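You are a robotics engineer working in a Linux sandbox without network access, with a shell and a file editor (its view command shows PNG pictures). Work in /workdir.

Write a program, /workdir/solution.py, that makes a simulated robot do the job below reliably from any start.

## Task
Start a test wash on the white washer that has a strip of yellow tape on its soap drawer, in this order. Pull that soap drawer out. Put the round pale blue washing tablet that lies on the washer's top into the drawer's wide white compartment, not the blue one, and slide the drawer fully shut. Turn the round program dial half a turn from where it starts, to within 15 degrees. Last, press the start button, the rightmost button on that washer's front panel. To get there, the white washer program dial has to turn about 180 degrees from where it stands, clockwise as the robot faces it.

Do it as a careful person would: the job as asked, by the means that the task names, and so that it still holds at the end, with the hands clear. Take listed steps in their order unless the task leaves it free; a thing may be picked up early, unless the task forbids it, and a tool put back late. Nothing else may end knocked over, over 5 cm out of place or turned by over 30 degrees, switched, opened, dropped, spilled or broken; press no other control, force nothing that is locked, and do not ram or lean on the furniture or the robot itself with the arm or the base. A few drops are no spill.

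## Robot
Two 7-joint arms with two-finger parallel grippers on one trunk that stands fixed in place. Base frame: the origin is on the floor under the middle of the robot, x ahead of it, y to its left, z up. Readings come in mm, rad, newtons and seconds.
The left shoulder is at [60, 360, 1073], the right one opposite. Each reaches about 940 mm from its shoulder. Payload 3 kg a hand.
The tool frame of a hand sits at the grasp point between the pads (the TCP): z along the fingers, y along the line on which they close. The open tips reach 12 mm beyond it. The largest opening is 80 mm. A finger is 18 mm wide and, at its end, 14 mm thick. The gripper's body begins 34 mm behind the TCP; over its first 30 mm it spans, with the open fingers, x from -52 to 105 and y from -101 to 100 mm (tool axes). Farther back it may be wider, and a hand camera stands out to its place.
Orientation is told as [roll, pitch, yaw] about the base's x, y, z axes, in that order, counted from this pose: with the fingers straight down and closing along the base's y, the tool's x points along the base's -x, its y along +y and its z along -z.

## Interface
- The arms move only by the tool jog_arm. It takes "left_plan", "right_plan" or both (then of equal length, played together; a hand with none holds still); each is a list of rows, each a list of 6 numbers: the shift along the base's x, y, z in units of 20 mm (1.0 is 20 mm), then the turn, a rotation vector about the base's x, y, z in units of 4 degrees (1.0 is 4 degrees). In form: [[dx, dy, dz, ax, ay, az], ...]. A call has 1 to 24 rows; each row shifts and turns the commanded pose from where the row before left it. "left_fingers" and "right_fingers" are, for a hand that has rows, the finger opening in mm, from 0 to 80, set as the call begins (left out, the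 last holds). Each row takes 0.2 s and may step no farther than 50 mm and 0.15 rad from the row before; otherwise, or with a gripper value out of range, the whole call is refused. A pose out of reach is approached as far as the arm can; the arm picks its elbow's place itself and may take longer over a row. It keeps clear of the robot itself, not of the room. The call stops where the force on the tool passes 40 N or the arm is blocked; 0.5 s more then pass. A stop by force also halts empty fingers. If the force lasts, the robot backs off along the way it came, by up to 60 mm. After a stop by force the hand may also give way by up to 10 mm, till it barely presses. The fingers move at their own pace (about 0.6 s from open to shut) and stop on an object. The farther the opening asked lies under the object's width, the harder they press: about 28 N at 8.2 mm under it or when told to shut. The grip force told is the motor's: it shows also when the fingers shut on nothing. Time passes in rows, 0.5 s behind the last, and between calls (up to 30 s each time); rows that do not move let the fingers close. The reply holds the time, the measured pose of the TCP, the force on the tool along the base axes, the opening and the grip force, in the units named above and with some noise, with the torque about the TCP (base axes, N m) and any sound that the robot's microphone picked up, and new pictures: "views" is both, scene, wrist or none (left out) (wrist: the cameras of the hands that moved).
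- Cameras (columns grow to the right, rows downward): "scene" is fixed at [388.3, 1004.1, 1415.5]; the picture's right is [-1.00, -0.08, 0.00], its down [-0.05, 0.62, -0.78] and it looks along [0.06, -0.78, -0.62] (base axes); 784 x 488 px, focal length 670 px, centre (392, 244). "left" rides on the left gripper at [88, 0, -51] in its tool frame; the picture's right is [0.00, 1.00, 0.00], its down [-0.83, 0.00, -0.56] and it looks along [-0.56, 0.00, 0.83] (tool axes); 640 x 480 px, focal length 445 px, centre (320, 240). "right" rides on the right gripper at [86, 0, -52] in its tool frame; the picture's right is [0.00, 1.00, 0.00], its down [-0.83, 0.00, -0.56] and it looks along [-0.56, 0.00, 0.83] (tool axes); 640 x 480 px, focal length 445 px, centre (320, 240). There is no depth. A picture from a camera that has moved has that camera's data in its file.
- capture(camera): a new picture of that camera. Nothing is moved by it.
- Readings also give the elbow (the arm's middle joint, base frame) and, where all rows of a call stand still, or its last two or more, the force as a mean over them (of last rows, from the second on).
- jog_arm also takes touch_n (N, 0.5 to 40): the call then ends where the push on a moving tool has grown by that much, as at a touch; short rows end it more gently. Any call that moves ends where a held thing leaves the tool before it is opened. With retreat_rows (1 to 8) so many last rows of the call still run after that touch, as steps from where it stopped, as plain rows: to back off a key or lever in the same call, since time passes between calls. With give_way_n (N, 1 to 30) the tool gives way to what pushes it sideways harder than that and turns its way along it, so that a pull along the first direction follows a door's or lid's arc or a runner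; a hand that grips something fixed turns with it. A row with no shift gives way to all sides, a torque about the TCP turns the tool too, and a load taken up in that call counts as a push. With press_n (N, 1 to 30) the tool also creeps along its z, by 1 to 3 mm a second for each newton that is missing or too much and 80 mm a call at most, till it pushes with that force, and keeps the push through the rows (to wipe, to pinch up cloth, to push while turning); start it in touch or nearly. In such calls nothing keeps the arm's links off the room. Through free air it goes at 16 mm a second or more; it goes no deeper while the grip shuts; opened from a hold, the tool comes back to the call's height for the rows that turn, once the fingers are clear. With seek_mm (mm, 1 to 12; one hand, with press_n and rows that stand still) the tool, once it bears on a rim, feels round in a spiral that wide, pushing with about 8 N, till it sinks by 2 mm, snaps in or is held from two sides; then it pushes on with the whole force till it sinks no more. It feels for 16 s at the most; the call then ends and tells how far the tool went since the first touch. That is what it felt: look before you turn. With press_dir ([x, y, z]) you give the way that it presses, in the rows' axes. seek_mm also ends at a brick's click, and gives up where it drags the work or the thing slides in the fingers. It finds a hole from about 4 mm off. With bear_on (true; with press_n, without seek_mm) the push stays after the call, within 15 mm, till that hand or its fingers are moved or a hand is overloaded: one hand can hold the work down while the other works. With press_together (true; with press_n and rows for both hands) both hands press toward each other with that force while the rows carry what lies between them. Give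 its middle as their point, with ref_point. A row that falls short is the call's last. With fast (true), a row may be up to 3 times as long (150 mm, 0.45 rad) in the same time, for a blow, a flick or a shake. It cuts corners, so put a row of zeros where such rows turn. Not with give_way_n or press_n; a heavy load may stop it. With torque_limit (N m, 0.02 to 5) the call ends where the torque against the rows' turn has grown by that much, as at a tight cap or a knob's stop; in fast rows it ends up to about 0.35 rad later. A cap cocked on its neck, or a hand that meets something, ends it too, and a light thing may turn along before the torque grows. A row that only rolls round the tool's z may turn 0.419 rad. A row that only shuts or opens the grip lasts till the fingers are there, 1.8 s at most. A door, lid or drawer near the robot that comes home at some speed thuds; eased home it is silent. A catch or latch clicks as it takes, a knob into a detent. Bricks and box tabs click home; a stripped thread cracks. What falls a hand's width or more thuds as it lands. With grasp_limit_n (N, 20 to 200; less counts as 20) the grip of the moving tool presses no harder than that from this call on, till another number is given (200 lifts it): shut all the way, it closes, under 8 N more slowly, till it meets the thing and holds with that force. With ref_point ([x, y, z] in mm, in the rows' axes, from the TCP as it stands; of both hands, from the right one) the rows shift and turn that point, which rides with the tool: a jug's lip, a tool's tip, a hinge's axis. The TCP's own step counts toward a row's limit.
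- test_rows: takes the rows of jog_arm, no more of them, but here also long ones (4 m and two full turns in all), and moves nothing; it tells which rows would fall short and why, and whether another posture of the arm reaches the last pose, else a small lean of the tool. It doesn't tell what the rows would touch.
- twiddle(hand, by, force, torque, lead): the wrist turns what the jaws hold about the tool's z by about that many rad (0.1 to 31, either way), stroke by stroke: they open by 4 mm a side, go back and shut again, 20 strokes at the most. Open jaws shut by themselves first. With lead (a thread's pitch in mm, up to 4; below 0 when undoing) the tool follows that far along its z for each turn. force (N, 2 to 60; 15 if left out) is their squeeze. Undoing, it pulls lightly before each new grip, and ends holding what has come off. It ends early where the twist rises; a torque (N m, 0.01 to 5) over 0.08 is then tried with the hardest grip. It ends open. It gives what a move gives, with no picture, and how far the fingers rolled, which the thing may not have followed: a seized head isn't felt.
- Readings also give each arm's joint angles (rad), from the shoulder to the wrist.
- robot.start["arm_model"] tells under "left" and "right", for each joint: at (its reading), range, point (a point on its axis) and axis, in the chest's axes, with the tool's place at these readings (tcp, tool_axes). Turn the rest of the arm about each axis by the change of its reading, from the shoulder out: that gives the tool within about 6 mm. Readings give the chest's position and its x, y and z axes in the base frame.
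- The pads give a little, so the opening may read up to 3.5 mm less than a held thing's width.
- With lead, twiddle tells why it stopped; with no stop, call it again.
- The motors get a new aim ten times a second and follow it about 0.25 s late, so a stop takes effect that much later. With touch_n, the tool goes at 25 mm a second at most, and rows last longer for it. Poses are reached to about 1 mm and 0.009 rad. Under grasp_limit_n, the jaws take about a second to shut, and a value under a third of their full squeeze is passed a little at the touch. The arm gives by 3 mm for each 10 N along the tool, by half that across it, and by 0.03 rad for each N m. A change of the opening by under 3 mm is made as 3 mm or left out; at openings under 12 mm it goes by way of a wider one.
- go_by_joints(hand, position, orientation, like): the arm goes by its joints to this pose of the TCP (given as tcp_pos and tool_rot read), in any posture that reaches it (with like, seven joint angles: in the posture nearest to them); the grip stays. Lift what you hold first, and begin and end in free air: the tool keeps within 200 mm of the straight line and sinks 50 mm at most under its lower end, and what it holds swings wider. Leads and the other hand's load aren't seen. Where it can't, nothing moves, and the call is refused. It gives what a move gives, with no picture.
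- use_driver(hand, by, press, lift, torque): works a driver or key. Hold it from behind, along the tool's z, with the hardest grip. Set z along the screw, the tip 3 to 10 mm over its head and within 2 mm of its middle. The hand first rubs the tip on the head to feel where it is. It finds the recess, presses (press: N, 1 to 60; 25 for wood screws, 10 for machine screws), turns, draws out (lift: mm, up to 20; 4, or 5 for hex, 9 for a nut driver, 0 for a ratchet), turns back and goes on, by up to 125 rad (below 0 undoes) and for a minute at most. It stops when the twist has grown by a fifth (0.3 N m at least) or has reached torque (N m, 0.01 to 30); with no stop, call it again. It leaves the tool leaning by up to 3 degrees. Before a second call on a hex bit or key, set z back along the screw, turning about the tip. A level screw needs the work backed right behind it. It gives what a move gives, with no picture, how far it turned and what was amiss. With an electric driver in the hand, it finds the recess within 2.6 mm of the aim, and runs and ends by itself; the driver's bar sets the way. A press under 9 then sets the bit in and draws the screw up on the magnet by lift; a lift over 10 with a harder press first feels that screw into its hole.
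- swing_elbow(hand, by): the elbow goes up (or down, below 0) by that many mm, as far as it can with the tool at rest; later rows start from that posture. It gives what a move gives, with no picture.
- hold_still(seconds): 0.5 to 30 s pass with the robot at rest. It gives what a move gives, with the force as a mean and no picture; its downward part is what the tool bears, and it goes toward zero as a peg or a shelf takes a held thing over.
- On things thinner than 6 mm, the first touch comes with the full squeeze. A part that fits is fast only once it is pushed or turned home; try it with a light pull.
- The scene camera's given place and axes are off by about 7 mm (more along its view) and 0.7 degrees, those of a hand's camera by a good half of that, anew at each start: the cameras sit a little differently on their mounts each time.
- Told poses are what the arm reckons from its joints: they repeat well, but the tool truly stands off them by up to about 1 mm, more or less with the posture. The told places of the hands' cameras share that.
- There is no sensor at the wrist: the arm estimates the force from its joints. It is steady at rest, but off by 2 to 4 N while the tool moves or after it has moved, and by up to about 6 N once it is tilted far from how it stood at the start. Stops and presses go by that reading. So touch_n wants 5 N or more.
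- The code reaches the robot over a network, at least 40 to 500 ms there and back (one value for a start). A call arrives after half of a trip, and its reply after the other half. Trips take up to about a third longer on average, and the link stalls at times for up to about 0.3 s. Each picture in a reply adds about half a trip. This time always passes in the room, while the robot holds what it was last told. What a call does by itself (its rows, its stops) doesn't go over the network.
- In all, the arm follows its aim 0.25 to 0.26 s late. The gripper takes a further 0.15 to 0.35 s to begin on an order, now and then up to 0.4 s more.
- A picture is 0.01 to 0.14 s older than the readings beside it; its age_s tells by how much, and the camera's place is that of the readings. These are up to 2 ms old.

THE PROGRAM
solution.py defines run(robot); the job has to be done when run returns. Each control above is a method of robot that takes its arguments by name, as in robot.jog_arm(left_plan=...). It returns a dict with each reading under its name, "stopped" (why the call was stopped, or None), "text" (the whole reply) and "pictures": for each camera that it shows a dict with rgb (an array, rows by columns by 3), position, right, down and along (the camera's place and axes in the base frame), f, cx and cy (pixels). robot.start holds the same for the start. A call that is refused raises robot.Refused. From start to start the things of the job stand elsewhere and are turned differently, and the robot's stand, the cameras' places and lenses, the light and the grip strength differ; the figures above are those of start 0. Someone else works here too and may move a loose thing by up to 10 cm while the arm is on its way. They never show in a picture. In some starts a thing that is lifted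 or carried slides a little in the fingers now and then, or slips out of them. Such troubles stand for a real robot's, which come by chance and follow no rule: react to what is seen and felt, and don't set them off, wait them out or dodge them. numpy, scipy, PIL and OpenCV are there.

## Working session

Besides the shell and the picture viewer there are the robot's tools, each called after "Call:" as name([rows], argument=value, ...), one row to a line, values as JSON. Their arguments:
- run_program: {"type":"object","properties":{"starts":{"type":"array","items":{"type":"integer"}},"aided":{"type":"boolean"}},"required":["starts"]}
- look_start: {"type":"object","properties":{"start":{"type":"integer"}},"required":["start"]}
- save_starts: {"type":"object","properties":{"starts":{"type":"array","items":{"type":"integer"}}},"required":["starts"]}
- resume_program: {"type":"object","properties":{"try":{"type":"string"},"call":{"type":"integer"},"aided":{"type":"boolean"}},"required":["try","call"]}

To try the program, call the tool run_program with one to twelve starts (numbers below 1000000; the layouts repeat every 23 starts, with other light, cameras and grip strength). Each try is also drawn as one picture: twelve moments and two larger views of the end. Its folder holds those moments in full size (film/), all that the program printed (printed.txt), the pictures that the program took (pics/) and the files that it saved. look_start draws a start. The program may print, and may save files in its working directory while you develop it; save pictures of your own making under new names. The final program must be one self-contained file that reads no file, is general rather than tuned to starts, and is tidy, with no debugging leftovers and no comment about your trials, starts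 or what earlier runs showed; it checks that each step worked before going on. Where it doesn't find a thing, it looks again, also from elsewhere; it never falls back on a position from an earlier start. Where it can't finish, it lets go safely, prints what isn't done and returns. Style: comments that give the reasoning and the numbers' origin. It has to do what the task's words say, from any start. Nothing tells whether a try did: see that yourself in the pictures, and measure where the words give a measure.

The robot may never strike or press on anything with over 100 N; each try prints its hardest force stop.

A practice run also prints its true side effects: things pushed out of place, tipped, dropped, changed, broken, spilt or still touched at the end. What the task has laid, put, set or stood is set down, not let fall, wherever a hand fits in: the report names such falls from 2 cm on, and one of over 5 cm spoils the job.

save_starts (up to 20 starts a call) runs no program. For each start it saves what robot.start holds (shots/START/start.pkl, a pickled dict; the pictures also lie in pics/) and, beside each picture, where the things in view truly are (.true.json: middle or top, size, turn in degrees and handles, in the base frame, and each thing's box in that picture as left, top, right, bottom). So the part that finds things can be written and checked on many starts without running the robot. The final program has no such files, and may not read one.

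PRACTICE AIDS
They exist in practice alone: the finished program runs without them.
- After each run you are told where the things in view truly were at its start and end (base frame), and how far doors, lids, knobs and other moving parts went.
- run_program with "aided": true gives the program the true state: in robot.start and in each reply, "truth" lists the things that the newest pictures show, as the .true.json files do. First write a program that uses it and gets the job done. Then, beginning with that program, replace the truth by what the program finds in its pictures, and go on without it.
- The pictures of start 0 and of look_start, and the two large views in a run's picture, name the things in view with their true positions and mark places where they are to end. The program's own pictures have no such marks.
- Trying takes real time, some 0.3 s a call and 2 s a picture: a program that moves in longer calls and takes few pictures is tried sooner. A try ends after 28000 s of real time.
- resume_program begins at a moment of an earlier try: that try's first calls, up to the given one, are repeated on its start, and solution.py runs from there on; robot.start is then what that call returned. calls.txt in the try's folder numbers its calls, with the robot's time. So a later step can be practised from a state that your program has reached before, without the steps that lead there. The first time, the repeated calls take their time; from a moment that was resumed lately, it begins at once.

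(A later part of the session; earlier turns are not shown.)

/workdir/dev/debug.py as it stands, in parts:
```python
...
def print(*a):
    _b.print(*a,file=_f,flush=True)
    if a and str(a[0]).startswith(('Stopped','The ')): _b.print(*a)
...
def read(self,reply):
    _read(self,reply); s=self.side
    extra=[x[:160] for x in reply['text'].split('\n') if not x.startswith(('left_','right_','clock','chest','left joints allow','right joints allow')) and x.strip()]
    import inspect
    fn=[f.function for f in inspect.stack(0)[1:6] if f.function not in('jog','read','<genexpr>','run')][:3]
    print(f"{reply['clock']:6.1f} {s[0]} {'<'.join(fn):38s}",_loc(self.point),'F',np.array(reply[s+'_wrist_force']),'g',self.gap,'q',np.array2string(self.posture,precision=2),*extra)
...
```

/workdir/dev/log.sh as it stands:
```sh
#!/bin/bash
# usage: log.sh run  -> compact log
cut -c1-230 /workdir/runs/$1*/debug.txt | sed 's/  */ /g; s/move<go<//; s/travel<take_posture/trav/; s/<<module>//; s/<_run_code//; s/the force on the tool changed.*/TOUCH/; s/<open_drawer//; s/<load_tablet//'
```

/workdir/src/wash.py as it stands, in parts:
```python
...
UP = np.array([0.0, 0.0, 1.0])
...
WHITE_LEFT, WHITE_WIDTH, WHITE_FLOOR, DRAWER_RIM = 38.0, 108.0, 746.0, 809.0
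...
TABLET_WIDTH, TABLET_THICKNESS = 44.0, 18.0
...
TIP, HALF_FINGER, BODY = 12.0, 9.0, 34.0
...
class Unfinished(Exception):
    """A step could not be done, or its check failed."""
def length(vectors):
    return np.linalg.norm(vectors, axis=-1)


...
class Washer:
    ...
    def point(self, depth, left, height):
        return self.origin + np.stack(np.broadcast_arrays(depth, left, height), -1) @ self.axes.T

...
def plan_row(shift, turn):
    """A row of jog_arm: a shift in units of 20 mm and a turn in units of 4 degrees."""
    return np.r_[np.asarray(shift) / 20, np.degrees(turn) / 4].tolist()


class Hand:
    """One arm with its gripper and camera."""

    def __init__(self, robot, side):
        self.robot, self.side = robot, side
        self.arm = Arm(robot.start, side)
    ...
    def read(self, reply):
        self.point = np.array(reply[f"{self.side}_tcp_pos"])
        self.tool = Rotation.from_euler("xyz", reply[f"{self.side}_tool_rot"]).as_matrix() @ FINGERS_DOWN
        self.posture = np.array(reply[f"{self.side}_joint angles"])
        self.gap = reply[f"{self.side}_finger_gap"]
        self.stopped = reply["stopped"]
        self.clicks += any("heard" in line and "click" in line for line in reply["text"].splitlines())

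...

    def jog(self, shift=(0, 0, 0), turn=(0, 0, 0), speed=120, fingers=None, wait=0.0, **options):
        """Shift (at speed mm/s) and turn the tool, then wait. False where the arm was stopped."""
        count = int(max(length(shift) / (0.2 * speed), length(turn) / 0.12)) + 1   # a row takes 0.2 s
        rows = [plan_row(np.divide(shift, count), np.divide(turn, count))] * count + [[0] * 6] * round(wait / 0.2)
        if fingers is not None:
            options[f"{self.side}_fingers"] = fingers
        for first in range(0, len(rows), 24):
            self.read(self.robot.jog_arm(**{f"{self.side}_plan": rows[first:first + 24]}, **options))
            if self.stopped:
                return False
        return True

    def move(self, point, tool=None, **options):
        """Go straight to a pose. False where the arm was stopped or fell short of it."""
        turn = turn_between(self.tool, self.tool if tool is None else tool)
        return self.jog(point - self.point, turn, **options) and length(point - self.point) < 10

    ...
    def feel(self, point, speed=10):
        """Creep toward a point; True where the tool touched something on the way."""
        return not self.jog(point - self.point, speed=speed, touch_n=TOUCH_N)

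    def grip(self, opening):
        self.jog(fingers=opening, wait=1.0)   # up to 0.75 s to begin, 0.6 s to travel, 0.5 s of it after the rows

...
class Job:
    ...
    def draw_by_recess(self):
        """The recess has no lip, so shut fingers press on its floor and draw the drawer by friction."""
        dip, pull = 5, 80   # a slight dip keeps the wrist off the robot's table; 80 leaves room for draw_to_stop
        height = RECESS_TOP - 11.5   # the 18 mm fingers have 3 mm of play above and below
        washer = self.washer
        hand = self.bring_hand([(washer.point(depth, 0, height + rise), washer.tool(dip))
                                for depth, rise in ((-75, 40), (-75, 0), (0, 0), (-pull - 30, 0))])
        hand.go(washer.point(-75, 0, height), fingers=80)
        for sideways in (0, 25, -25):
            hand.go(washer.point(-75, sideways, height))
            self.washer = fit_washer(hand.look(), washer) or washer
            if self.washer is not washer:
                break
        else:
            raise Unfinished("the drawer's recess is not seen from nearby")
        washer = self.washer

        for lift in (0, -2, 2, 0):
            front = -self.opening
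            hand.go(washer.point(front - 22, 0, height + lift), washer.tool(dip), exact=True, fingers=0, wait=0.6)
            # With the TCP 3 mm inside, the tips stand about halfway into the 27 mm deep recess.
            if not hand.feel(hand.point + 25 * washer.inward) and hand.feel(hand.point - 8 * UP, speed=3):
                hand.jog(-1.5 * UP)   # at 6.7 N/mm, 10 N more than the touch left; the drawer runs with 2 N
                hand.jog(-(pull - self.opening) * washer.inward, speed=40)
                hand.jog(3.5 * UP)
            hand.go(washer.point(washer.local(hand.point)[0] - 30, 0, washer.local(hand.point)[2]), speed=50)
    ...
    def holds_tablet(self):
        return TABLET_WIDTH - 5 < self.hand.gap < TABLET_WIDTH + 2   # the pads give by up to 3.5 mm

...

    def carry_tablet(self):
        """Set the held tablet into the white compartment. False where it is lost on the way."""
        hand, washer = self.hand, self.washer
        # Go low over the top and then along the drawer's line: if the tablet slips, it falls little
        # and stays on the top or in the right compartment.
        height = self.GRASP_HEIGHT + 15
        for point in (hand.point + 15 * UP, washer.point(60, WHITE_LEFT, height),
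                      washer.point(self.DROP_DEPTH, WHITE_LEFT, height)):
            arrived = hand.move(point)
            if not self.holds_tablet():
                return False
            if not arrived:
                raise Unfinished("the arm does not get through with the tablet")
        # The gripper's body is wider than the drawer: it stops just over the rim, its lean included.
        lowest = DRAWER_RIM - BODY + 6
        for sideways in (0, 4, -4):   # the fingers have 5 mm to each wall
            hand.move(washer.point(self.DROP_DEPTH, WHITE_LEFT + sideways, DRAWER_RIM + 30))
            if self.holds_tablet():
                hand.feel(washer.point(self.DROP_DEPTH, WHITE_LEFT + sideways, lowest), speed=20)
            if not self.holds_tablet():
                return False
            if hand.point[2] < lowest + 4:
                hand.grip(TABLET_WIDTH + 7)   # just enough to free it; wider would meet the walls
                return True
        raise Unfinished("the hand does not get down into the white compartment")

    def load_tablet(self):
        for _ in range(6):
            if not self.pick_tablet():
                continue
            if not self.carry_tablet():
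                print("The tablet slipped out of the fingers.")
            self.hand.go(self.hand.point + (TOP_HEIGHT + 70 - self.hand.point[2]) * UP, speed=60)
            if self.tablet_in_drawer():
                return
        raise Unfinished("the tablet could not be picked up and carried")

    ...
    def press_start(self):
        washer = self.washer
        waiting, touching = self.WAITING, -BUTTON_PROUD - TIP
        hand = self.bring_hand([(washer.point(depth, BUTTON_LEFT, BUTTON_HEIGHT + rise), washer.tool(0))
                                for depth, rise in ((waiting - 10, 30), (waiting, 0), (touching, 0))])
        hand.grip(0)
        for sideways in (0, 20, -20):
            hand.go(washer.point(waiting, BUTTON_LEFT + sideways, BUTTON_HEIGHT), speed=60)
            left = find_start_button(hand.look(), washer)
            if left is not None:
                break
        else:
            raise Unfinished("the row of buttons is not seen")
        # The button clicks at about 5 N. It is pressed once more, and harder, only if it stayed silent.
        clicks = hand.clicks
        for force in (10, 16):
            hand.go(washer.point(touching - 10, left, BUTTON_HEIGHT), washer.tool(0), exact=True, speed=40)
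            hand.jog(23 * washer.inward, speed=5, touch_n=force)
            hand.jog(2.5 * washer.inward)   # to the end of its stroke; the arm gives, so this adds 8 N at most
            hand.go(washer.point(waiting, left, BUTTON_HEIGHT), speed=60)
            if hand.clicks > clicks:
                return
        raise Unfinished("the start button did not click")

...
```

```bash
cd /workdir; python3 - <<'EOF'
p='src/wash.py'; s=open(p).read()
def rep(a,b):
    global s
    assert s.count(a)==1,(s.count(a),a)
    s=s.replace(a,b)
def between(a,b,new):
    global s
    i=s.index(a); j=s.index(b,i); s=s[:i]+new+s[j:]
rep('''    return np.r_[np.asarray(shift) / 20, np.degrees(turn) / 4].tolist()
''','''    return np.r_[np.asarray(shift) / 20, np.degrees(turn) / 4].tolist()


def plan_rows(shift, turn=(0, 0, 0), speed=120):
    """Rows for a straight move at about that many mm/s. A row takes 0.2 s and may turn 0.15 rad."""
    count = int(max(length(shift) / (0.2 * speed), length(turn) / 0.12)) + 1
    return [plan_row(np.divide(shift, count), np.divide(turn, count))] * count
''')
between('    def jog(self,','    def move(self,','''    def play(self, rows, fingers=None, **options):
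        """Run rows, in calls of 24 at most. False where the arm was stopped."""
        if fingers is not None:
            options[f"{self.side}_fingers"] = fingers
        for first in range(0, len(rows), 24):
            self.read(self.robot.jog_arm(**{f"{self.side}_plan": rows[first:first + 24]}, **options))
            if self.stopped:
                return False
        return True

    def jog(self, shift=(0, 0, 0), turn=(0, 0, 0), speed=120, wait=0.0, **options):
        """Shift and turn the tool, then wait so many seconds. False where the arm was stopped."""
        return self.play(plan_rows(shift, turn, speed) + [[0] * 6] * round(wait / 0.2), **options)

    def sweep(self, points):
        """Go through these points in one motion. False where the arm was stopped or fell short."""
        rows = [row for shift in np.diff([self.point, *points], axis=0) for row in plan_rows(shift)]
        return self.play(rows) and length(points[-1] - self.point) < 10

''')
between('    def carry_tablet(self):','    def load_tablet(self):','''    def carry_tablet(self):
        """Set the held tablet into the white compartment. False where it is lost on the way."""
        hand, washer = self.hand, self.washer
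        # The way keeps a fall short and harmless: low over the top, over its edge in line with the
        # white compartment, and down into that as soon as the tablet is past the edge.
        over, inside = self.GRASP_HEIGHT + 15, DRAWER_RIM + 3
        way = washer.point([60, -TABLET_WIDTH / 2 - 10, self.DROP_DEPTH], WHITE_LEFT, [over, over, inside])
        arrived = hand.move(hand.point + 15 * UP) and self.holds_tablet() and hand.sweep(way)
        if not self.holds_tablet():
            return False
        if not arrived:
            raise Unfinished("the arm does not get through with the tablet")
        # The gripper's body is wider than the drawer: it stops just over the rim, its lean included.
        lowest = DRAWER_RIM - BODY + 6
        for sideways in (0, 4, -4):   # that deep, the fingers have 5 mm to each wall
            if sideways:
                hand.move(washer.point(self.DROP_DEPTH, WHITE_LEFT + sideways, inside), speed=40)
            hand.feel(washer.point(self.DROP_DEPTH, WHITE_LEFT + sideways, lowest), speed=20)
            if not self.holds_tablet():
                return False
            if hand.point[2] < lowest + 4:
                hand.grip(TABLET_WIDTH + 7)   # just enough to free it; wider would meet the walls
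                return True
        raise Unfinished("the hand does not get down into the white compartment")

''')
rep("# the 18 mm fingers have 3 mm of play above and below","# the 18 mm fingers, dipped, have 2 mm of play above and below")
rep("for lift in (0, -2, 2, 0):","for lift in (0, 1.5, -1.5, 0):")
rep("hand.jog(23 * washer.inward, speed=5, touch_n=force)","hand.jog(28 * washer.inward, speed=6, touch_n=force)")
rep('''        for force in (10, 16):
''','''        for force in (10, 16):
''')
open(p,'w').write(s)
d=open('dev/debug.py').read()
d=d.replace("not in('jog','read',","not in('play','jog','read',").replace("stack(0)[1:6]","stack(0)[1:7]")
open('dev/debug.py','w').write(d)
EOF
cat src/wash.py dev/debug.py > solution.py; sed -n '/^class Job/,$p' src/wash.py | sed -n '/def press_start/,$p'
```

```text
    def press_start(self):
        washer = self.washer
        waiting, touching = self.WAITING, -BUTTON_PROUD - TIP
        hand = self.bring_hand([(washer.point(depth, BUTTON_LEFT, BUTTON_HEIGHT + rise), washer.tool(0))
                                for depth, rise in ((waiting - 10, 30), (waiting, 0), (touching, 0))])
        hand.grip(0)
        for sideways in (0, 20, -20):
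            hand.go(washer.point(waiting, BUTTON_LEFT + sideways, BUTTON_HEIGHT), speed=60)
            left = find_start_button(hand.look(), washer)
            if left is not None:
                break
        else:
            raise Unfinished("the row of buttons is not seen")
        # The button clicks at about 5 N. It is pressed once more, and harder, only if it stayed silent.
        clicks = hand.clicks
        for force in (10, 16):
            hand.go(washer.point(touching - 10, left, BUTTON_HEIGHT), washer.tool(0), exact=True, speed=40)
            hand.jog(28 * washer.inward, speed=6, touch_n=force)
            hand.jog(2.5 * washer.inward)   # to the end of its stroke; the arm gives, so this adds 8 N at most
            hand.go(washer.point(waiting, left, BUTTON_HEIGHT), speed=60)
            if hand.clicks > clicks:
                return
        raise Unfinished("the start button did not click")

    # The end

    def withdraw(self):
        """Leave nothing in the fingers and take the hand away from the washer."""
        hand = self.hand
        if hand is None:
            return
        upright = hand.tool[2, 2] < -0.7
        if upright and self.holds_tablet():
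            hand.move(hand.point + (self.GRASP_HEIGHT + 15 - hand.point[2]) * UP, speed=40)
            hand.move(self.washer.point(80, WHITE_LEFT, self.GRASP_HEIGHT + 15), speed=60)
            hand.feel(hand.point - 15 * UP)
        if hand.gap > 10:
            hand.grip(80)
        if not upright:
            hand.move(hand.point - 20 * hand.tool[:, 2], speed=40)
        hand.move(hand.point + 80 * UP, speed=60)


def run(robot):
    job = Job(robot)
    steps = [("find the washer", job.find_washer), ("pull the drawer out", job.open_drawer),
             ("put the tablet in", job.load_tablet), ("shut the drawer", job.shut_drawer),
             ("turn the dial", job.turn_dial), ("press start", job.press_start)]
    for number, (name, step) in enumerate(steps):
        try:
            step()
        except (Unfinished, robot.Refused) as trouble:
            print(f"Stopped: {trouble}. Not done: {', '.join(left for left, _ in steps[number:])}.")
            break
        print(f"Done: {name}.")
    try:
        job.withdraw()
    except robot.Refused as trouble:
        print(f"The hand could not be taken away: {trouble}.")
```

Call:
run_program(starts=[7,13,15,16,17,18,51,74], aided=true)

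```text
start 7: the program ran to its end; ended at 178 s after 99 calls; force stops 0; side effects: none; picture: runs/027_start7/film.png
truly, at the start (base frame, mm): white washer soap drawer middle [573.0, 532.0, 770.0], slid to 0.0 (shut 0.0, open 170.0); washing tablet middle [687.0, 395.0, 857.0], turned -90.0 degrees; white washer program dial middle [508.0, 331.0, 777.0], turned to 0.0 degrees (shut 0.0, open 324.0); white washer start button middle [517.0, 153.0, 772.0], slid to -0.0 (shut 0.0, open 2.0); white washer no spin button middle [517.0, 186.0, 772.0], slid to -0.0 (shut 0.0, open 2.0); white washer rinse plus button middle [517.0, 209.0, 772.0], slid to -0.0 (shut 0.0, open 2.0); masking tape strip middle [518.0, 522.0, 792.0], turned -90.0 degrees
truly, at the end (base frame, mm): white washer soap drawer middle [573.0, 532.0, 770.0], slid to -0.0 (shut 0.0, open 170.0); washing tablet middle [616.0, 558.0, 755.0], turned -90.0 degrees; white washer program dial middle [508.0, 331.0, 777.0], turned to 180.0 degrees (shut 0.0, open 324.0); white washer no spin button middle [517.0, 186.0, 772.0], slid to -0.0 (shut 0.0, open 2.0); white washer rinse plus button middle [517.0, 209.0, 772.0], slid to -0.0 (shut 0.0, open 2.0); white washer softener bay middle [658.0, 466.0, 771.0], slid to -0.0 (shut 0.0, open 12.0); white washer door middle [526.0, 337.0, 468.0], turned to 0.0 degrees (shut 0.0, open 135.0)
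truly, parts that move: white washer soap drawer slides from 0 (shut) to 170 (open) mm: 0 at the start, 0 to 170 on the way, -0 at the end; white washer program dial turns from 0 (shut) to 324 (open) degrees: 0 at the start, 0 to 180.2 on the way, 180 at the end; white washer start button slides from 0 (shut) to 2 (open) mm: -0 at the start, -0 to 2 on the way, -0 at the end; white washer no spin button slides from 0 (shut) to 2 (open) mm: -0 at the start, -0 to -0 on the way, -0 at the end; white washer rinse plus button slides from 0 (shut) to 2 (open) mm: -0 at the start, -0 to -0 on the way, -0 at the end; white washer door turns from 0 (shut) to 135 (open) degrees: 0 at the start, 0 to 0 on the way, 0 at the end; white washer softener bay slides from 0 (shut) to 12 (open) mm: -0 at the start, -0 to -0 on the way, -0 at the end

start 13: the program ran to its end; ended at 157 s after 98 calls; force stops 0; side effects: none; picture: runs/027_start13/film.png
truly, at the start (base frame, mm): white washer soap drawer middle [573.0, 532.0, 770.0], slid to 0.0 (shut 0.0, open 170.0); washing tablet middle [687.0, 395.0, 857.0], turned -90.0 degrees; white washer program dial middle [508.0, 331.0, 777.0], turned to 0.0 degrees (shut 0.0, open 324.0); white washer start button middle [517.0, 153.0, 772.0], slid to -0.0 (shut 0.0, open 2.0); masking tape strip middle [518.0, 522.0, 792.0], turned -90.0 degrees; white washer no spin button middle [517.0, 186.0, 772.0], slid to -0.0 (shut 0.0, open 2.0); white washer rinse plus button middle [517.0, 209.0, 772.0], slid to -0.0 (shut 0.0, open 2.0)
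truly, at the end (base frame, mm): white washer soap drawer middle [573.0, 532.0, 770.0], slid to -0.0 (shut 0.0, open 170.0); washing tablet middle [617.0, 557.0, 755.0], turned -90.0 degrees; white washer program dial middle [508.0, 331.0, 777.0], turned to 180.2 degrees (shut 0.0, open 324.0); white washer start button middle [517.0, 153.0, 772.0], slid to -0.0 (shut 0.0, open 2.0); white washer no spin button middle [517.0, 186.0, 772.0], slid to -0.0 (shut 0.0, open 2.0); white washer rinse plus button middle [517.0, 209.0, 772.0], slid to -0.0 (shut 0.0, open 2.0); masking tape strip middle [518.0, 522.0, 792.0], turned -90.0 degrees; white washer softener bay middle [658.0, 466.0, 771.0], slid to -0.0 (shut 0.0, open 12.0); white washer door middle [526.0, 337.0, 468.0], turned to 0.0 degrees (shut 0.0, open 135.0)
truly, parts that move: white washer soap drawer slides from 0 (shut) to 170 (open) mm: 0 at the start, 0 to 170 on the way, -0 at the end; white washer program dial turns from 0 (shut) to 324 (open) degrees: 0 at the start, 0 to 180.2 on the way, 180.2 at the end; white washer start button slides from 0 (shut) to 2 (open) mm: -0 at the start, -0 to 2 on the way, -0 at the end; white washer no spin button slides from 0 (shut) to 2 (open) mm: -0 at the start, -0 to -0 on the way, -0 at the end; white washer rinse plus button slides from 0 (shut) to 2 (open) mm: -0 at the start, -0 to -0 on the way, -0 at the end; white washer door turns from 0 (shut) to 135 (open) degrees: 0 at the start, 0 to 0 on the way, 0 at the end; white washer softener bay slides from 0 (shut) to 12 (open) mm: -0 at the start, -0 to -0 on the way, -0 at the end

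start 15: the program ran to its end; ended at 170 s after 97 calls; force stops 0; side effects: none; picture: runs/027_start15/film.png
truly, at the start (base frame, mm): white washer soap drawer middle [574.0, 531.0, 770.0], slid to 0.0 (shut 0.0, open 170.0); washing tablet middle [687.0, 395.0, 857.0], turned -90.0 degrees; white washer program dial middle [508.0, 331.0, 777.0], turned to 0.0 degrees (shut 0.0, open 324.0); white washer start button middle [517.0, 153.0, 772.0], slid to -0.0 (shut 0.0, open 2.0); white washer no spin button middle [517.0, 186.0, 772.0], slid to -0.0 (shut 0.0, open 2.0); masking tape strip middle [518.0, 522.0, 792.0], turned -90.0 degrees; white washer rinse plus button middle [517.0, 209.0, 772.0], slid to -0.0 (shut 0.0, open 2.0)
truly, at the end (base frame, mm): white washer soap drawer middle [574.0, 531.0, 770.0], slid to -0.0 (shut 0.0, open 170.0); washing tablet middle [615.0, 557.0, 755.0], turned -90.0 degrees; white washer program dial middle [508.0, 331.0, 777.0], turned to 180.0 degrees (shut 0.0, open 324.0); white washer start button middle [517.0, 153.0, 772.0], slid to -0.0 (shut 0.0, open 2.0); white washer no spin button middle [517.0, 186.0, 772.0], slid to -0.0 (shut 0.0, open 2.0); white washer rinse plus button middle [517.0, 209.0, 772.0], slid to -0.0 (shut 0.0, open 2.0); masking tape strip middle [518.0, 522.0, 792.0], turned -90.0 degrees; white washer softener bay middle [658.0, 466.0, 771.0], slid to -0.0 (shut 0.0, open 12.0); white washer door middle [526.0, 337.0, 468.0], turned to 0.0 degrees (shut 0.0, open 135.0)
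truly, parts that move: white washer soap drawer slides from 0 (shut) to 170 (open) mm: 0 at the start, 0 to 170 on the way, -0 at the end; white washer program dial turns from 0 (shut) to 324 (open) degrees: 0 at the start, 0 to 180 on the way, 180 at the end; white washer start button slides from 0 (shut) to 2 (open) mm: -0 at the start, -0 to 2 on the way, -0 at the end; white washer no spin button slides from 0 (shut) to 2 (open) mm: -0 at the start, -0 to -0 on the way, -0 at the end; white washer rinse plus button slides from 0 (shut) to 2 (open) mm: -0 at the start, -0 to -0 on the way, -0 at the end; white washer door turns from 0 (shut) to 135 (open) degrees: 0 at the start, 0 to 0 on the way, 0 at the end; white washer softener bay slides from 0 (shut) to 12 (open) mm: -0 at the start, -0 to -0 on the way, -0 at the end

start 16: the program ran to its end; ended at 174 s after 115 calls; force stops 0; side effects: none; picture: runs/027_start16/film.png
truly, at the start (base frame, mm): white washer soap drawer middle [574.0, 531.0, 770.0], slid to 0.0 (shut 0.0, open 170.0); washing tablet middle [687.0, 395.0, 857.0], turned -90.0 degrees; white washer program dial middle [508.0, 331.0, 777.0], turned to 0.0 degrees (shut 0.0, open 324.0); white washer start button middle [517.0, 153.0, 772.0], slid to -0.0 (shut 0.0, open 2.0); white washer no spin button middle [517.0, 186.0, 772.0], slid to -0.0 (shut 0.0, open 2.0); white washer rinse plus button middle [517.0, 209.0, 772.0], slid to -0.0 (shut 0.0, open 2.0); masking tape strip middle [518.0, 522.0, 792.0], turned -90.0 degrees
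truly, at the end (base frame, mm): white washer soap drawer middle [574.0, 531.0, 770.0], slid to -0.0 (shut 0.0, open 170.0); washing tablet middle [617.0, 559.0, 755.0], turned -89.0 degrees; white washer program dial middle [508.0, 331.0, 777.0], turned to 180.5 degrees (shut 0.0, open 324.0); white washer start button middle [517.0, 153.0, 772.0], slid to -0.0 (shut 0.0, open 2.0); white washer no spin button middle [517.0, 186.0, 772.0], slid to -0.0 (shut 0.0, open 2.0); white washer rinse plus button middle [517.0, 209.0, 772.0], slid to -0.0 (shut 0.0, open 2.0); masking tape strip middle [518.0, 522.0, 792.0], turned -90.0 degrees; white washer softener bay middle [658.0, 466.0, 771.0], slid to -0.0 (shut 0.0, open 12.0); white washer door middle [526.0, 337.0, 468.0], turned to 0.0 degrees (shut 0.0, open 135.0)
truly, parts that move: white washer soap drawer slides from 0 (shut) to 170 (open) mm: 0 at the start, 0 to 170 on the way, -0 at the end; white washer program dial turns from 0 (shut) to 324 (open) degrees: 0 at the start, 0 to 180.5 on the way, 180.5 at the end; white washer start button slides from 0 (shut) to 2 (open) mm: -0 at the start, -0 to 2 on the way, -0 at the end; white washer no spin button slides from 0 (shut) to 2 (open) mm: -0 at the start, -0 to -0 on the way, -0 at the end; white washer rinse plus button slides from 0 (shut) to 2 (open) mm: -0 at the start, -0 to -0 on the way, -0 at the end; white washer door turns from 0 (shut) to 135 (open) degrees: 0 at the start, 0 to 0 on the way, 0 at the end; white washer softener bay slides from 0 (shut) to 12 (open) mm: -0 at the start, -0 to -0 on the way, -0 at the end

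start 17: the program ran to its end; ended at 184 s after 100 calls; force stops 0; side effects: none; picture: runs/027_start17/film.png
truly, at the start (base frame, mm): white washer soap drawer middle [574.0, 531.0, 770.0], slid to 0.0 (shut 0.0, open 170.0); washing tablet middle [687.0, 395.0, 857.0], turned -90.0 degrees; white washer program dial middle [508.0, 331.0, 777.0], turned to 0.0 degrees (shut 0.0, open 324.0); white washer start button middle [517.0, 153.0, 772.0], slid to -0.0 (shut 0.0, open 2.0); masking tape strip middle [518.0, 522.0, 792.0], turned -90.0 degrees; white washer no spin button middle [517.0, 186.0, 772.0], slid to -0.0 (shut 0.0, open 2.0); white washer rinse plus button middle [517.0, 209.0, 772.0], slid to -0.0 (shut 0.0, open 2.0)
truly, at the end (base frame, mm): white washer soap drawer middle [574.0, 531.0, 770.0], slid to -0.0 (shut 0.0, open 170.0); washing tablet middle [615.0, 560.0, 755.0], turned -90.0 degrees; white washer program dial middle [508.0, 331.0, 777.0], turned to 180.2 degrees (shut 0.0, open 324.0); white washer start button middle [517.0, 153.0, 772.0], slid to -0.0 (shut 0.0, open 2.0); white washer no spin button middle [517.0, 186.0, 772.0], slid to -0.0 (shut 0.0, open 2.0); white washer rinse plus button middle [517.0, 209.0, 772.0], slid to -0.0 (shut 0.0, open 2.0); masking tape strip middle [518.0, 522.0, 792.0], turned -90.0 degrees; white washer softener bay middle [658.0, 466.0, 771.0], slid to -0.0 (shut 0.0, open 12.0); white washer door middle [526.0, 337.0, 468.0], turned to 0.0 degrees (shut 0.0, open 135.0)
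truly, parts that move: white washer soap drawer slides from 0 (shut) to 170 (open) mm: 0 at the start, 0 to 170 on the way, -0 at the end; white washer program dial turns from 0 (shut) to 324 (open) degrees: 0 at the start, 0 to 180.2 on the way, 180.2 at the end; white washer start button slides from 0 (shut) to 2 (open) mm: -0 at the start, -0 to 2 on the way, -0 at the end; white washer no spin button slides from 0 (shut) to 2 (open) mm: -0 at the start, -0 to -0 on the way, -0 at the end; white washer rinse plus button slides from 0 (shut) to 2 (open) mm: -0 at the start, -0 to -0 on the way, -0 at the end; white washer door turns from 0 (shut) to 135 (open) degrees: 0 at the start, 0 to 0 on the way, 0 at the end; white washer softener bay slides from 0 (shut) to 12 (open) mm: -0 at the start, -0 to -0 on the way, -0 at the end

start 18: the program ran to its end; ended at 175 s after 99 calls; force stops 0; side effects: none; picture: runs/027_start18/film.png
truly, at the start (base frame, mm): white washer soap drawer middle [574.0, 531.0, 770.0], slid to 0.0 (shut 0.0, open 170.0); washing tablet middle [687.0, 395.0, 857.0], turned -90.0 degrees; white washer program dial middle [508.0, 331.0, 777.0], turned to 0.0 degrees (shut 0.0, open 324.0); white washer start button middle [517.0, 153.0, 772.0], slid to -0.0 (shut 0.0, open 2.0); white washer no spin button middle [517.0, 186.0, 772.0], slid to -0.0 (shut 0.0, open 2.0); white washer rinse plus button middle [517.0, 209.0, 772.0], slid to -0.0 (shut 0.0, open 2.0); masking tape strip middle [518.0, 522.0, 792.0], turned -90.0 degrees
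truly, at the end (base frame, mm): white washer soap drawer middle [574.0, 531.0, 770.0], slid to -0.0 (shut 0.0, open 170.0); washing tablet middle [614.0, 566.0, 755.0], turned -90.0 degrees; white washer program dial middle [508.0, 331.0, 777.0], turned to 180.2 degrees (shut 0.0, open 324.0); white washer start button middle [517.0, 153.0, 772.0], slid to -0.0 (shut 0.0, open 2.0); white washer no spin button middle [517.0, 186.0, 772.0], slid to -0.0 (shut 0.0, open 2.0); white washer rinse plus button middle [517.0, 209.0, 772.0], slid to -0.0 (shut 0.0, open 2.0); masking tape strip middle [518.0, 522.0, 792.0], turned -90.0 degrees; white washer softener bay middle [658.0, 466.0, 771.0], slid to -0.0 (shut 0.0, open 12.0); white washer door middle [526.0, 337.0, 468.0], turned to 0.0 degrees (shut 0.0, open 135.0)
truly, parts that move: white washer soap drawer slides from 0 (shut) to 170 (open) mm: 0 at the start, 0 to 170 on the way, -0 at the end; white washer program dial turns from 0 (shut) to 324 (open) degrees: 0 at the start, 0 to 180.2 on the way, 180.2 at the end; white washer start button slides from 0 (shut) to 2 (open) mm: -0 at the start, -0 to 2 on the way, -0 at the end; white washer no spin button slides from 0 (shut) to 2 (open) mm: -0 at the start, -0 to -0 on the way, -0 at the end; white washer rinse plus button slides from 0 (shut) to 2 (open) mm: -0 at the start, -0 to -0 on the way, -0 at the end; white washer door turns from 0 (shut) to 135 (open) degrees: 0 at the start, 0 to 0 on the way, 0 at the end; white washer softener bay slides from 0 (shut) to 12 (open) mm: -0 at the start, -0 to -0 on the way, -0 at the end

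start 51: the program ran to its end; ended at 169 s after 93 calls; force stops 0; side effects: none; picture: runs/027_start51/film.png
truly, at the start (base frame, mm): white washer soap drawer middle [711.0, -29.0, 770.0], slid to 0.0 (shut 0.0, open 170.0); washing tablet middle [694.0, -206.0, 857.0], turned -135.0 degrees; white washer program dial middle [522.0, -125.0, 777.0], turned to 0.0 degrees (shut 0.0, open 324.0); masking tape strip middle [665.0, 3.0, 792.0], turned -135.0 degrees
truly, at the end (base frame, mm): white washer soap drawer middle [711.0, -29.0, 770.0], slid to -0.0 (shut 0.0, open 170.0); white washer program dial middle [522.0, -125.0, 777.0], turned to 180.3 degrees (shut 0.0, open 324.0); white washer no spin button middle [426.0, -234.0, 772.0], slid to -0.0 (shut 0.0, open 2.0); white washer rinse plus button middle [442.0, -217.0, 772.0], slid to -0.0 (shut 0.0, open 2.0); masking tape strip middle [665.0, 3.0, 792.0], turned -135.0 degrees; white washer door middle [540.0, -133.0, 468.0], turned to 0.0 degrees (shut 0.0, open 135.0)
truly, parts that move: white washer soap drawer slides from 0 (shut) to 170 (open) mm: 0 at the start, 0 to 170 on the way, -0 at the end; white washer program dial turns from 0 (shut) to 324 (open) degrees: 0 at the start, 0 to 180.3 on the way, 180.3 at the end; white washer door turns from 0 (shut) to 135 (open) degrees: 0 at the start, 0 to 0 on the way, 0 at the end; white washer softener bay slides from 0 (shut) to 12 (open) mm: -0 at the start, -0 to -0 on the way, -0 at the end; white washer start button slides from 0 (shut) to 2 (open) mm: -0 at the start, -0 to 2 on the way, -0 at the end; white washer no spin button slides from 0 (shut) to 2 (open) mm: -0 at the start, -0 to -0 on the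 way, -0 at the end; white washer rinse plus button slides from 0 (shut) to 2 (open) mm: -0 at the start, -0 to -0 on the way, -0 at the end

start 74: the program ran to its end; ended at 168 s after 98 calls; force stops 0; side effects: none; picture: runs/027_start74/film.png
truly, at the start (base frame, mm): white washer soap drawer middle [711.0, -29.0, 770.0], slid to 0.0 (shut 0.0, open 170.0); washing tablet middle [694.0, -206.0, 857.0], turned -135.0 degrees; white washer program dial middle [522.0, -125.0, 777.0], turned to 0.0 degrees (shut 0.0, open 324.0); masking tape strip middle [665.0, 3.0, 792.0], turned -135.0 degrees
truly, at the end (base frame, mm): white washer soap drawer middle [711.0, -29.0, 770.0], slid to -0.0 (shut 0.0, open 170.0); white washer program dial middle [522.0, -125.0, 777.0], turned to 180.6 degrees (shut 0.0, open 324.0); white washer no spin button middle [426.0, -234.0, 772.0], slid to -0.0 (shut 0.0, open 2.0); white washer rinse plus button middle [442.0, -217.0, 772.0], slid to -0.0 (shut 0.0, open 2.0); white washer softener bay middle [724.0, -136.0, 771.0], slid to -0.0 (shut 0.0, open 12.0); masking tape strip middle [665.0, 3.0, 792.0], turned -135.0 degrees; white washer door middle [540.0, -133.0, 468.0], turned to 0.0 degrees (shut 0.0, open 135.0)
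truly, parts that move: white washer soap drawer slides from 0 (shut) to 170 (open) mm: 0 at the start, 0 to 170 on the way, -0 at the end; white washer program dial turns from 0 (shut) to 324 (open) degrees: 0 at the start, 0 to 180.6 on the way, 180.6 at the end; white washer door turns from 0 (shut) to 135 (open) degrees: 0 at the start, 0 to 0 on the way, 0 at the end; white washer softener bay slides from 0 (shut) to 12 (open) mm: -0 at the start, -0 to -0 on the way, -0 at the end; white washer drum turns from 0 (shut) to 360 (open) degrees: -0 at the start, -0 to -0 on the way, -0 at the end; white washer start button slides from 0 (shut) to 2 (open) mm: -0 at the start, -0 to 2 on the way, -0 at the end; white washer no spin button slides from 0 (shut) to 2 (open) mm: -0 at the start, -0 to -0 on the way, -0 at the end; white washer rinse plus button slides from 0 (shut) to 2 (open) mm: -0 at the start, -0 to -0 on the way, -0 at the end
```

```bash
cd /workdir; for r in 16 18; do dev/log.sh 027_start$r | sed -n '/Done: pull/,/Done: put/p' | sed 's/ q \[[^]]*\]//' | grep -v "best_post\|free_route" | cut -c1-130; done; for r in runs/027_*; do f=$r/debug.txt; echo "$r $(grep fit_washer $f | tail -1 | sed 's/.*\[/[/') pull:$(grep drawer_opening $f | sed 's/.*ing //' | cut -c1-4 | tr '\n' ' ') stop:$(grep 'feel<draw_to_stop' $f | tail -1 | sed 's/[^[]*\[ *//; s/ .*//') shut:$(grep 'feel<shut_drawer' $f | grep stopped | sed 's/[^[]*\[ *//; s/ .*heard: click.*/c/; s/ .*//' | tr '\n' ' ') btn:$(grep ' press_start<' $f | grep "stopped\|click" | sed 's/[^[]*\[ *//; s/ .*heard: click.*/c/; s/ .*//' | tr '\n' ' ') $(grep -c CANNOT $f) $(grep 'tablet_in ' $f | tail -1 | tr -s ' ')"; done
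```

```text
Done: pull the drawer out.
 > tablet_in None
 > tablet_in None
 53.5 l trav<bring_hand [ -0.2 -181.3 1079. ] F [0.1 2.1 1.3] g 0.0
 54.4 l bring_hand [ 0.2 -178.6 1076.8] F [-0.6 1.4 1.4] g 0.0
 56.8 l grip<views_of_the_top<find_tablet [ 0.3 -178.5 1076.8] F [-0.2 2. 1.5] g 80.0
 > tablet_in [686.7 396.8 861.5]
 58.6 l trav<bring_hand [ 90.8 -168.2 1072.4] F [ 1.7 -1.5 -0.5] g 80.0
 60.0 l trav<bring_hand [ 168. -125.7 1016.2] F [ 0. -0.3 1.2] g 80.0
 60.9 l bring_hand [ 168.5 -125.5 1015.7] F [-0.7 -2. -0.4] g 80.0
 62.7 l grip<pick_tablet [ 168.5 -125.6 1015.6] F [-0.2 -1.9 0.4] g 80.0
 > tablet_in [685.9 396.4 861.5]
 64.3 l move<pick_tablet [ 167. -125.5 936.3] F [-0.3 -0.4 0.3] g 80.0
 > tablet_in [685.2 396.5 861.5]
 65.4 l move<pick_tablet [ 166.8 -127. 894.5] F [0.5 2.6 3.4] g 80.0
 > tablet_in None
 67.4 l pick_tablet [ 166.9 -126. 1014.9] F [ 1.4 -0.2 -0.7] g 80.0
 > tablet_in [747. 477.3 861.5]
 69.3 l trav<bring_hand [ 228.7 -45.2 1016.1] F [-0.8 0.4 2.7] g 80.0
 70.2 l bring_hand [ 228.6 -45.3 1016.5] F [-0.1 0.2 1.6] g 80.0
 71.9 l grip<pick_tablet [ 228.6 -45.4 1016.3] F [-0.1 0. 1.6] g 80.0
 > tablet_in [743.6 473.6 861.5]
 73.5 l move<pick_tablet [225.8 -48.9 935.7] F [ 0.1 -0.6 2. ] g 80.0
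 > tablet_in [743.4 473.9 861.5]
 74.7 l move<pick_tablet [225.7 -49.4 894.2] F [-0.9 -0.6 0.6] g 80.0
 > tablet_in [742.2 473.6 861.5]
 76.7 l feel<pick_tablet [223.6 -48.1 865.8] F [ 2.3 -1.2 1.7] g 80.0
 79.0 l grip<pick_tablet [223.5 -48.2 865.6] F [ 2.3 -0.6 1.4] g 43.1
 79.8 l move<carry_tablet [223.3 -47.9 879.8] F [ 3.8 -1.2 -0.8] g 43.1
 83.6 l sweep<carry_tablet [-74.3 37.9 813.3] F [ 1.5 -0.5 3.7] g 43.1
 86.0 l feel<carry_tablet [-75.1 37.8 780.7] F [0.9 0.6 0.6] g 43.1
 88.2 l grip<carry_tablet [-75.2 37.8 780.8] F [1.1 0.6 0.7] g 51.1
 91.2 l load_tablet [-75.5 37.4 918.2] F [ 0.9 1.9 -1.3] g 51.1
 93.0 l tablet_in_drawer [-74.6 38.1 918.1] F [ 0.9 1.2 -0.8] g 80.0
 > tablet_in [446.9 559.7 759.5]
Done: put the tablet in.
Done: pull the drawer out.
 > tablet_in [685.5 379.8 861.5]
 60.0 l trav<bring_hand [ 46.1 -27.6 975.8] F [-1.3 -0.2 0. ] g 0.0
 61.9 l trav<bring_hand [ 169. -139.1 1015.9] F [-1.8 -0.7 -1.1] g 0.0
 63.1 l bring_hand [ 168.6 -139.5 1016.1] F [-0.8 -1.3 -0.2] g 0.0
 65.8 l grip<pick_tablet [ 168.6 -139.4 1016. ] F [-0.8 -1.2 -0.3] g 80.0
 > tablet_in [685.2 394.2 861.5]
 67.7 l move<pick_tablet [ 168.2 -125. 936.3] F [-3.1 0.4 0.5] g 80.0
 > tablet_in [685.2 394.7 861.5]
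 69.2 l move<pick_tablet [ 168.2 -125. 894. ] F [-0.6 1.1 -1.7] g 80.0
 > tablet_in [685.2 394.9 861.5]
 71.5 l feel<pick_tablet [ 168.3 -123.6 865.6] F [ 0.1 0. -2.1] g 80.0
 74.0 l grip<pick_tablet [ 168.3 -123.6 865.7] F [-0.1 0. -2.2] g 43.2
 75.0 l move<carry_tablet [ 168.1 -123.6 880.5] F [-0.1 1.1 -3.4] g 43.2
 79.1 l sweep<carry_tablet [-74.4 37.5 812.7] F [-0.4 1.3 -2.4] g 43.2
 81.4 l feel<carry_tablet [-74.8 38.3 780.4] F [-0.6 0. -2.1] g 43.2
 83.6 l grip<carry_tablet [-74.9 38.2 780.5] F [-0.6 0. -1.8] g 51.2
 86.7 l load_tablet [-75.6 38.6 919.2] F [-1.2 -0.7 -1.6] g 51.2
 88.2 l tablet_in_drawer [-74.3 37.6 917.7] F [ 0. 1. -1.2] g 80.0
 > tablet_in [444. 565.9 759.5]
Done: put the tablet in.
runs/027_start13 [519.17 519.56   0.29] pull:77.9  stop:-128.3 shut:-8.1c  btn:-13.8c  0  > tablet_in [446.8 556.1 759.5]
runs/027_start15 [520.82 520.94   0.92] pull:79.1  stop:-129.3 shut:-7.8c  btn:-15.5c  0  > tablet_in [445.4 558.2 759.5]
runs/027_start16 [518.69 521.93   0.18] pull:77.8  stop:-128.2 shut:-8.5c  btn:-12.7c  0  > tablet_in [446.9 559.7 759.5]
runs/027_start17 [521.07 520.78  -0.14] pull:79.3  stop:-130. shut:-8.7c  btn:-14.c  0  > tablet_in [445.5 559.3 759.5]
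runs/027_start18 [521.5  520.99  -0.67] pull:77.9  stop:-130.6 shut:-9.2c  btn:-12.3c  0  > tablet_in [444. 565.9 759.5]
runs/027_start51 [664.45   1.12 -44.69] pull:78.3  stop:-127.9 shut:-8.6c  btn:-13.3c  0  > tablet_in [637.9 80.4 759.5]
runs/027_start7 [519.81 520.21   0.52] pull:77.3  stop:-128.4 shut:-8.4c  btn:-15.3c  0  > tablet_in [446.3 557.2 759.5]
runs/027_start74 [665.09   2.28 -45.33] pull:75.4  stop:-127.9 shut:-9.3c  btn:-10.7c  0  > tablet_in [640.6 82.5 759.5]
```

```bash
cd /workdir; python3 -m pyflakes src/wash.py 2>&1 | head; awk 'length>120{print FILENAME": "FNR": "length}' src/wash.py; python3 - <<'EOF'
import re
s=open('/workdir/src/wash.py').read()
for n in set(re.findall(r'\b[A-Z][A-Z_]{2,}\b',s))|set(re.findall(r'def (\w+)',s)):
    if len(re.findall(r'\b'+n+r'\b',s))<2: print('once:',n)
EOF
sed -n '/^class Job/,/def tablet_on_top/p' src/wash.py
```

```text
python3.13: No module named pyflakes
once: INTER_LINEAR
once: TM_CCORR
once: MORPH_CLOSE
once: run
once: CC_STAT_AREA
once: BORDER_REPLICATE
class Job:
    def __init__(self, robot):
        self.robot = robot
        self.hands = [Hand(robot, "left"), Hand(robot, "right")]
        self.hand = None        # the one at work; the other one rests
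        self.washer = None
        self.opening = 0.0      # of the drawer

    # Bringing a hand to its work

    def other(self, hand):
        return self.hands[1 - self.hands.index(hand)]

    def room(self):
        return Room(self.washer, self.opening, [hand.arm for hand in self.hands])

    def take_posture(self, hand, posture):
        other = self.other(hand)
        route = free_route(hand.arm, hand.posture, posture, self.room(), other.arm.balls(other.posture[None])[0])
        return route is not None and hand.travel(route)

    def rest(self, hand):
        """Take a hand to the front of its own shoulder, well above the washer."""
        point = hand.arm.points[0] * (1, 1.25, 1) + (280, 0, 50)
        if length(hand.point - point) > 30:
            choices = best_postures(hand.arm, hand.posture, [(point, FINGERS_DOWN)], self.room())
            if not any(self.take_posture(hand, posture) for _, posture in choices):
                raise Unfinished(f"the {hand.side} arm found no way to its rest")

    def bring_hand(self, poses):
        """Take the hand that best follows all these poses to the first of them, and return it."""
        choices = [(merit + 0.3 * (hand is self.hand), hand, posture)   # a change of hands has to be worth it
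                   for hand in self.hands
                   for merit, posture in best_postures(hand.arm, hand.posture, poses, self.room())]
        for _, hand, posture in sorted(choices, key=lambda choice: -choice[0]):
            self.rest(self.other(hand))
            self.hand = hand
            if self.take_posture(hand, posture) and hand.can_follow(poses):
                hand.go(*poses[0])
                return hand
        raise Unfinished("neither arm reaches the place")

    # Finding the washer

    def views_of_the_room(self):
        yield from [hand.look(self.robot.start["pictures"][hand.side]) for hand in self.hands]
        # From high up, with the fingers tipped forward, a camera sees the fronts of machines.
        for hand in self.hands:
            home = hand.arm.points[0] + (300, 0, 60)
            for yaw in (0, 45, 0, -45):
                if hand.move(home, Rotation.from_euler("ZY", [yaw, -15], degrees=True).as_matrix() @ FINGERS_DOWN):
                    yield hand.look()

    def find_washer(self):
        for picture in self.views_of_the_room():
            for guess in tape_guesses(picture):
                self.washer = fit_washer(picture, guess)
                # A true recess lies right under the tape: within 20 mm and 0.15 rad of the guess.
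                if self.washer and (np.abs(self.washer.place - guess.place) < (20, 20, 0.15)).all():
                    return
        raise Unfinished("no drawer with yellow tape is in sight")

    # The drawer

    def open_drawer(self):
        self.draw_by_recess()
        self.draw_to_stop()

    def draw_by_recess(self):
        """The recess has no lip, so shut fingers press on its floor and draw the drawer by friction."""
        dip, pull = 5, 80   # a slight dip keeps the wrist off the robot's table; 80 leaves room for draw_to_stop
        height = RECESS_TOP - 11.5   # the 18 mm fingers, dipped, have 2 mm of play above and below
        washer = self.washer
        hand = self.bring_hand([(washer.point(depth, 0, height + rise), washer.tool(dip))
                                for depth, rise in ((-75, 40), (-75, 0), (0, 0), (-pull - 30, 0))])
        hand.go(washer.point(-75, 0, height), fingers=80)
        for sideways in (0, 25, -25):
            hand.go(washer.point(-75, sideways, height))
            self.washer = fit_washer(hand.look(), washer) or washer
            if self.washer is not washer:
                break
        else:
            raise Unfinished("the drawer's recess is not seen from nearby")
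        washer = self.washer

        for lift in (0, 1.5, -1.5, 0):
            front = -self.opening
            hand.go(washer.point(front - 22, 0, height + lift), washer.tool(dip), exact=True, fingers=0, wait=0.6)
            # With the TCP 3 mm inside, the tips stand about halfway into the 27 mm deep recess.
            if not hand.feel(hand.point + 25 * washer.inward) and hand.feel(hand.point - 8 * UP, speed=3):
                hand.jog(-1.5 * UP)   # at 6.7 N/mm, 10 N more than the touch left; the drawer runs with 2 N
                hand.jog(-(pull - self.opening) * washer.inward, speed=40)
                hand.jog(3.5 * UP)
            hand.go(washer.point(washer.local(hand.point)[0] - 30, 0, washer.local(hand.point)[2]), speed=50)
            opening = drawer_opening(hand.look(), washer, pull)
            if opening is None:
                raise Unfinished("the drawer's front is not seen after the pull")
            self.opening = max(opening, 0.0)
            if self.opening > pull - 12:
                hand.go(hand.point + 110 * UP)
                return
        raise Unfinished("the fingers got no hold in the drawer's recess")

    def draw_to_stop(self):
        """Hook upright fingers behind the drawer's front and draw it out until its stop is felt."""
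        washer = self.washer
        gap_middle = (FRONT_THICKNESS - self.opening) / 2
        height = DRAWER_RIM + 6 + TIP   # the tips pass over the rim and catch 14 mm of the front
        at_stop = FRONT_THICKNESS + HALF_FINGER - DRAWER_TRAVEL
        hand = self.bring_hand([(washer.point(depth, WHITE_LEFT, height + rise), washer.upright())
                                for depth, rise in ((gap_middle, 100), (gap_middle, 0), (at_stop, 0), (at_stop, 100))])
        hand.go(washer.point(gap_middle, WHITE_LEFT, height + 45), fingers=0, wait=0.6)
        if hand.feel(washer.point(gap_middle, WHITE_LEFT, height), speed=25):
            raise Unfinished("the fingers do not get behind the drawer's front")
        felt = (hand.feel(washer.point(at_stop + 10, WHITE_LEFT, height), speed=25)
                or hand.feel(washer.point(at_stop - 14, WHITE_LEFT, height), speed=5))
        short = washer.local(hand.point)[0] + 1.5 - at_stop   # the arm gives 1.5 mm under a touch
        self.opening = DRAWER_TRAVEL
        hand.go(hand.point + 8 * washer.inward, speed=40)
        hand.go(hand.point + 100 * UP)
        if not felt or short > 7:
            raise Unfinished("the drawer did not come out to its stop")
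        self.washer = washer.shifted(short * washer.inward)   # touch tells the depth better than a camera

    def shut_drawer(self):
        washer = self.washer
        # Push beside the tape, so high that the gripper's body passes over the washer's top.
        left, height = 80, TOP_HEIGHT + 6 - BODY
        home = -HALF_FINGER
        outside = home - self.opening - 20
        hand = self.bring_hand([(washer.point(depth, left, height + rise), washer.upright())
                                for depth, rise in ((outside, 80), (outside, 0), (home, 0), (-60, 110))])
        hand.go(washer.point(outside, left, height + 45), fingers=0, wait=0.6)
        if hand.feel(washer.point(outside, left, height), speed=25):
            raise Unfinished("the fingers do not get in front of the drawer")
        for _ in range(3):   # a touch short of home may be just the drawer's own drag, so push again
            if not hand.feel(washer.point(home - 10, left, height), speed=25):
                hand.feel(washer.point(home + 8, left, height), speed=4)
            self.opening = home - washer.local(hand.point)[0]
            if hand.stopped and self.opening < 4:
                break
        else:
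            raise Unfinished(f"the drawer sticks {self.opening:.0f} mm short of shut")
        self.opening = 0.0
        hand.go(washer.point(-60, left, height), speed=60)
        hand.go(hand.point + 110 * UP)

    # The tablet

    LEAN = -6          # the hand leans toward the washer, so that its camera clears the drawer's front
    DROP_DEPTH = -75   # here the cable box clears the washer, and the tablet the compartment's front wall
    GRASP_HEIGHT = TOP_HEIGHT + TABLET_THICKNESS   # the pads hold the upper 12 mm, to reach deep with it

    def tablet_on_top(self, picture):
```

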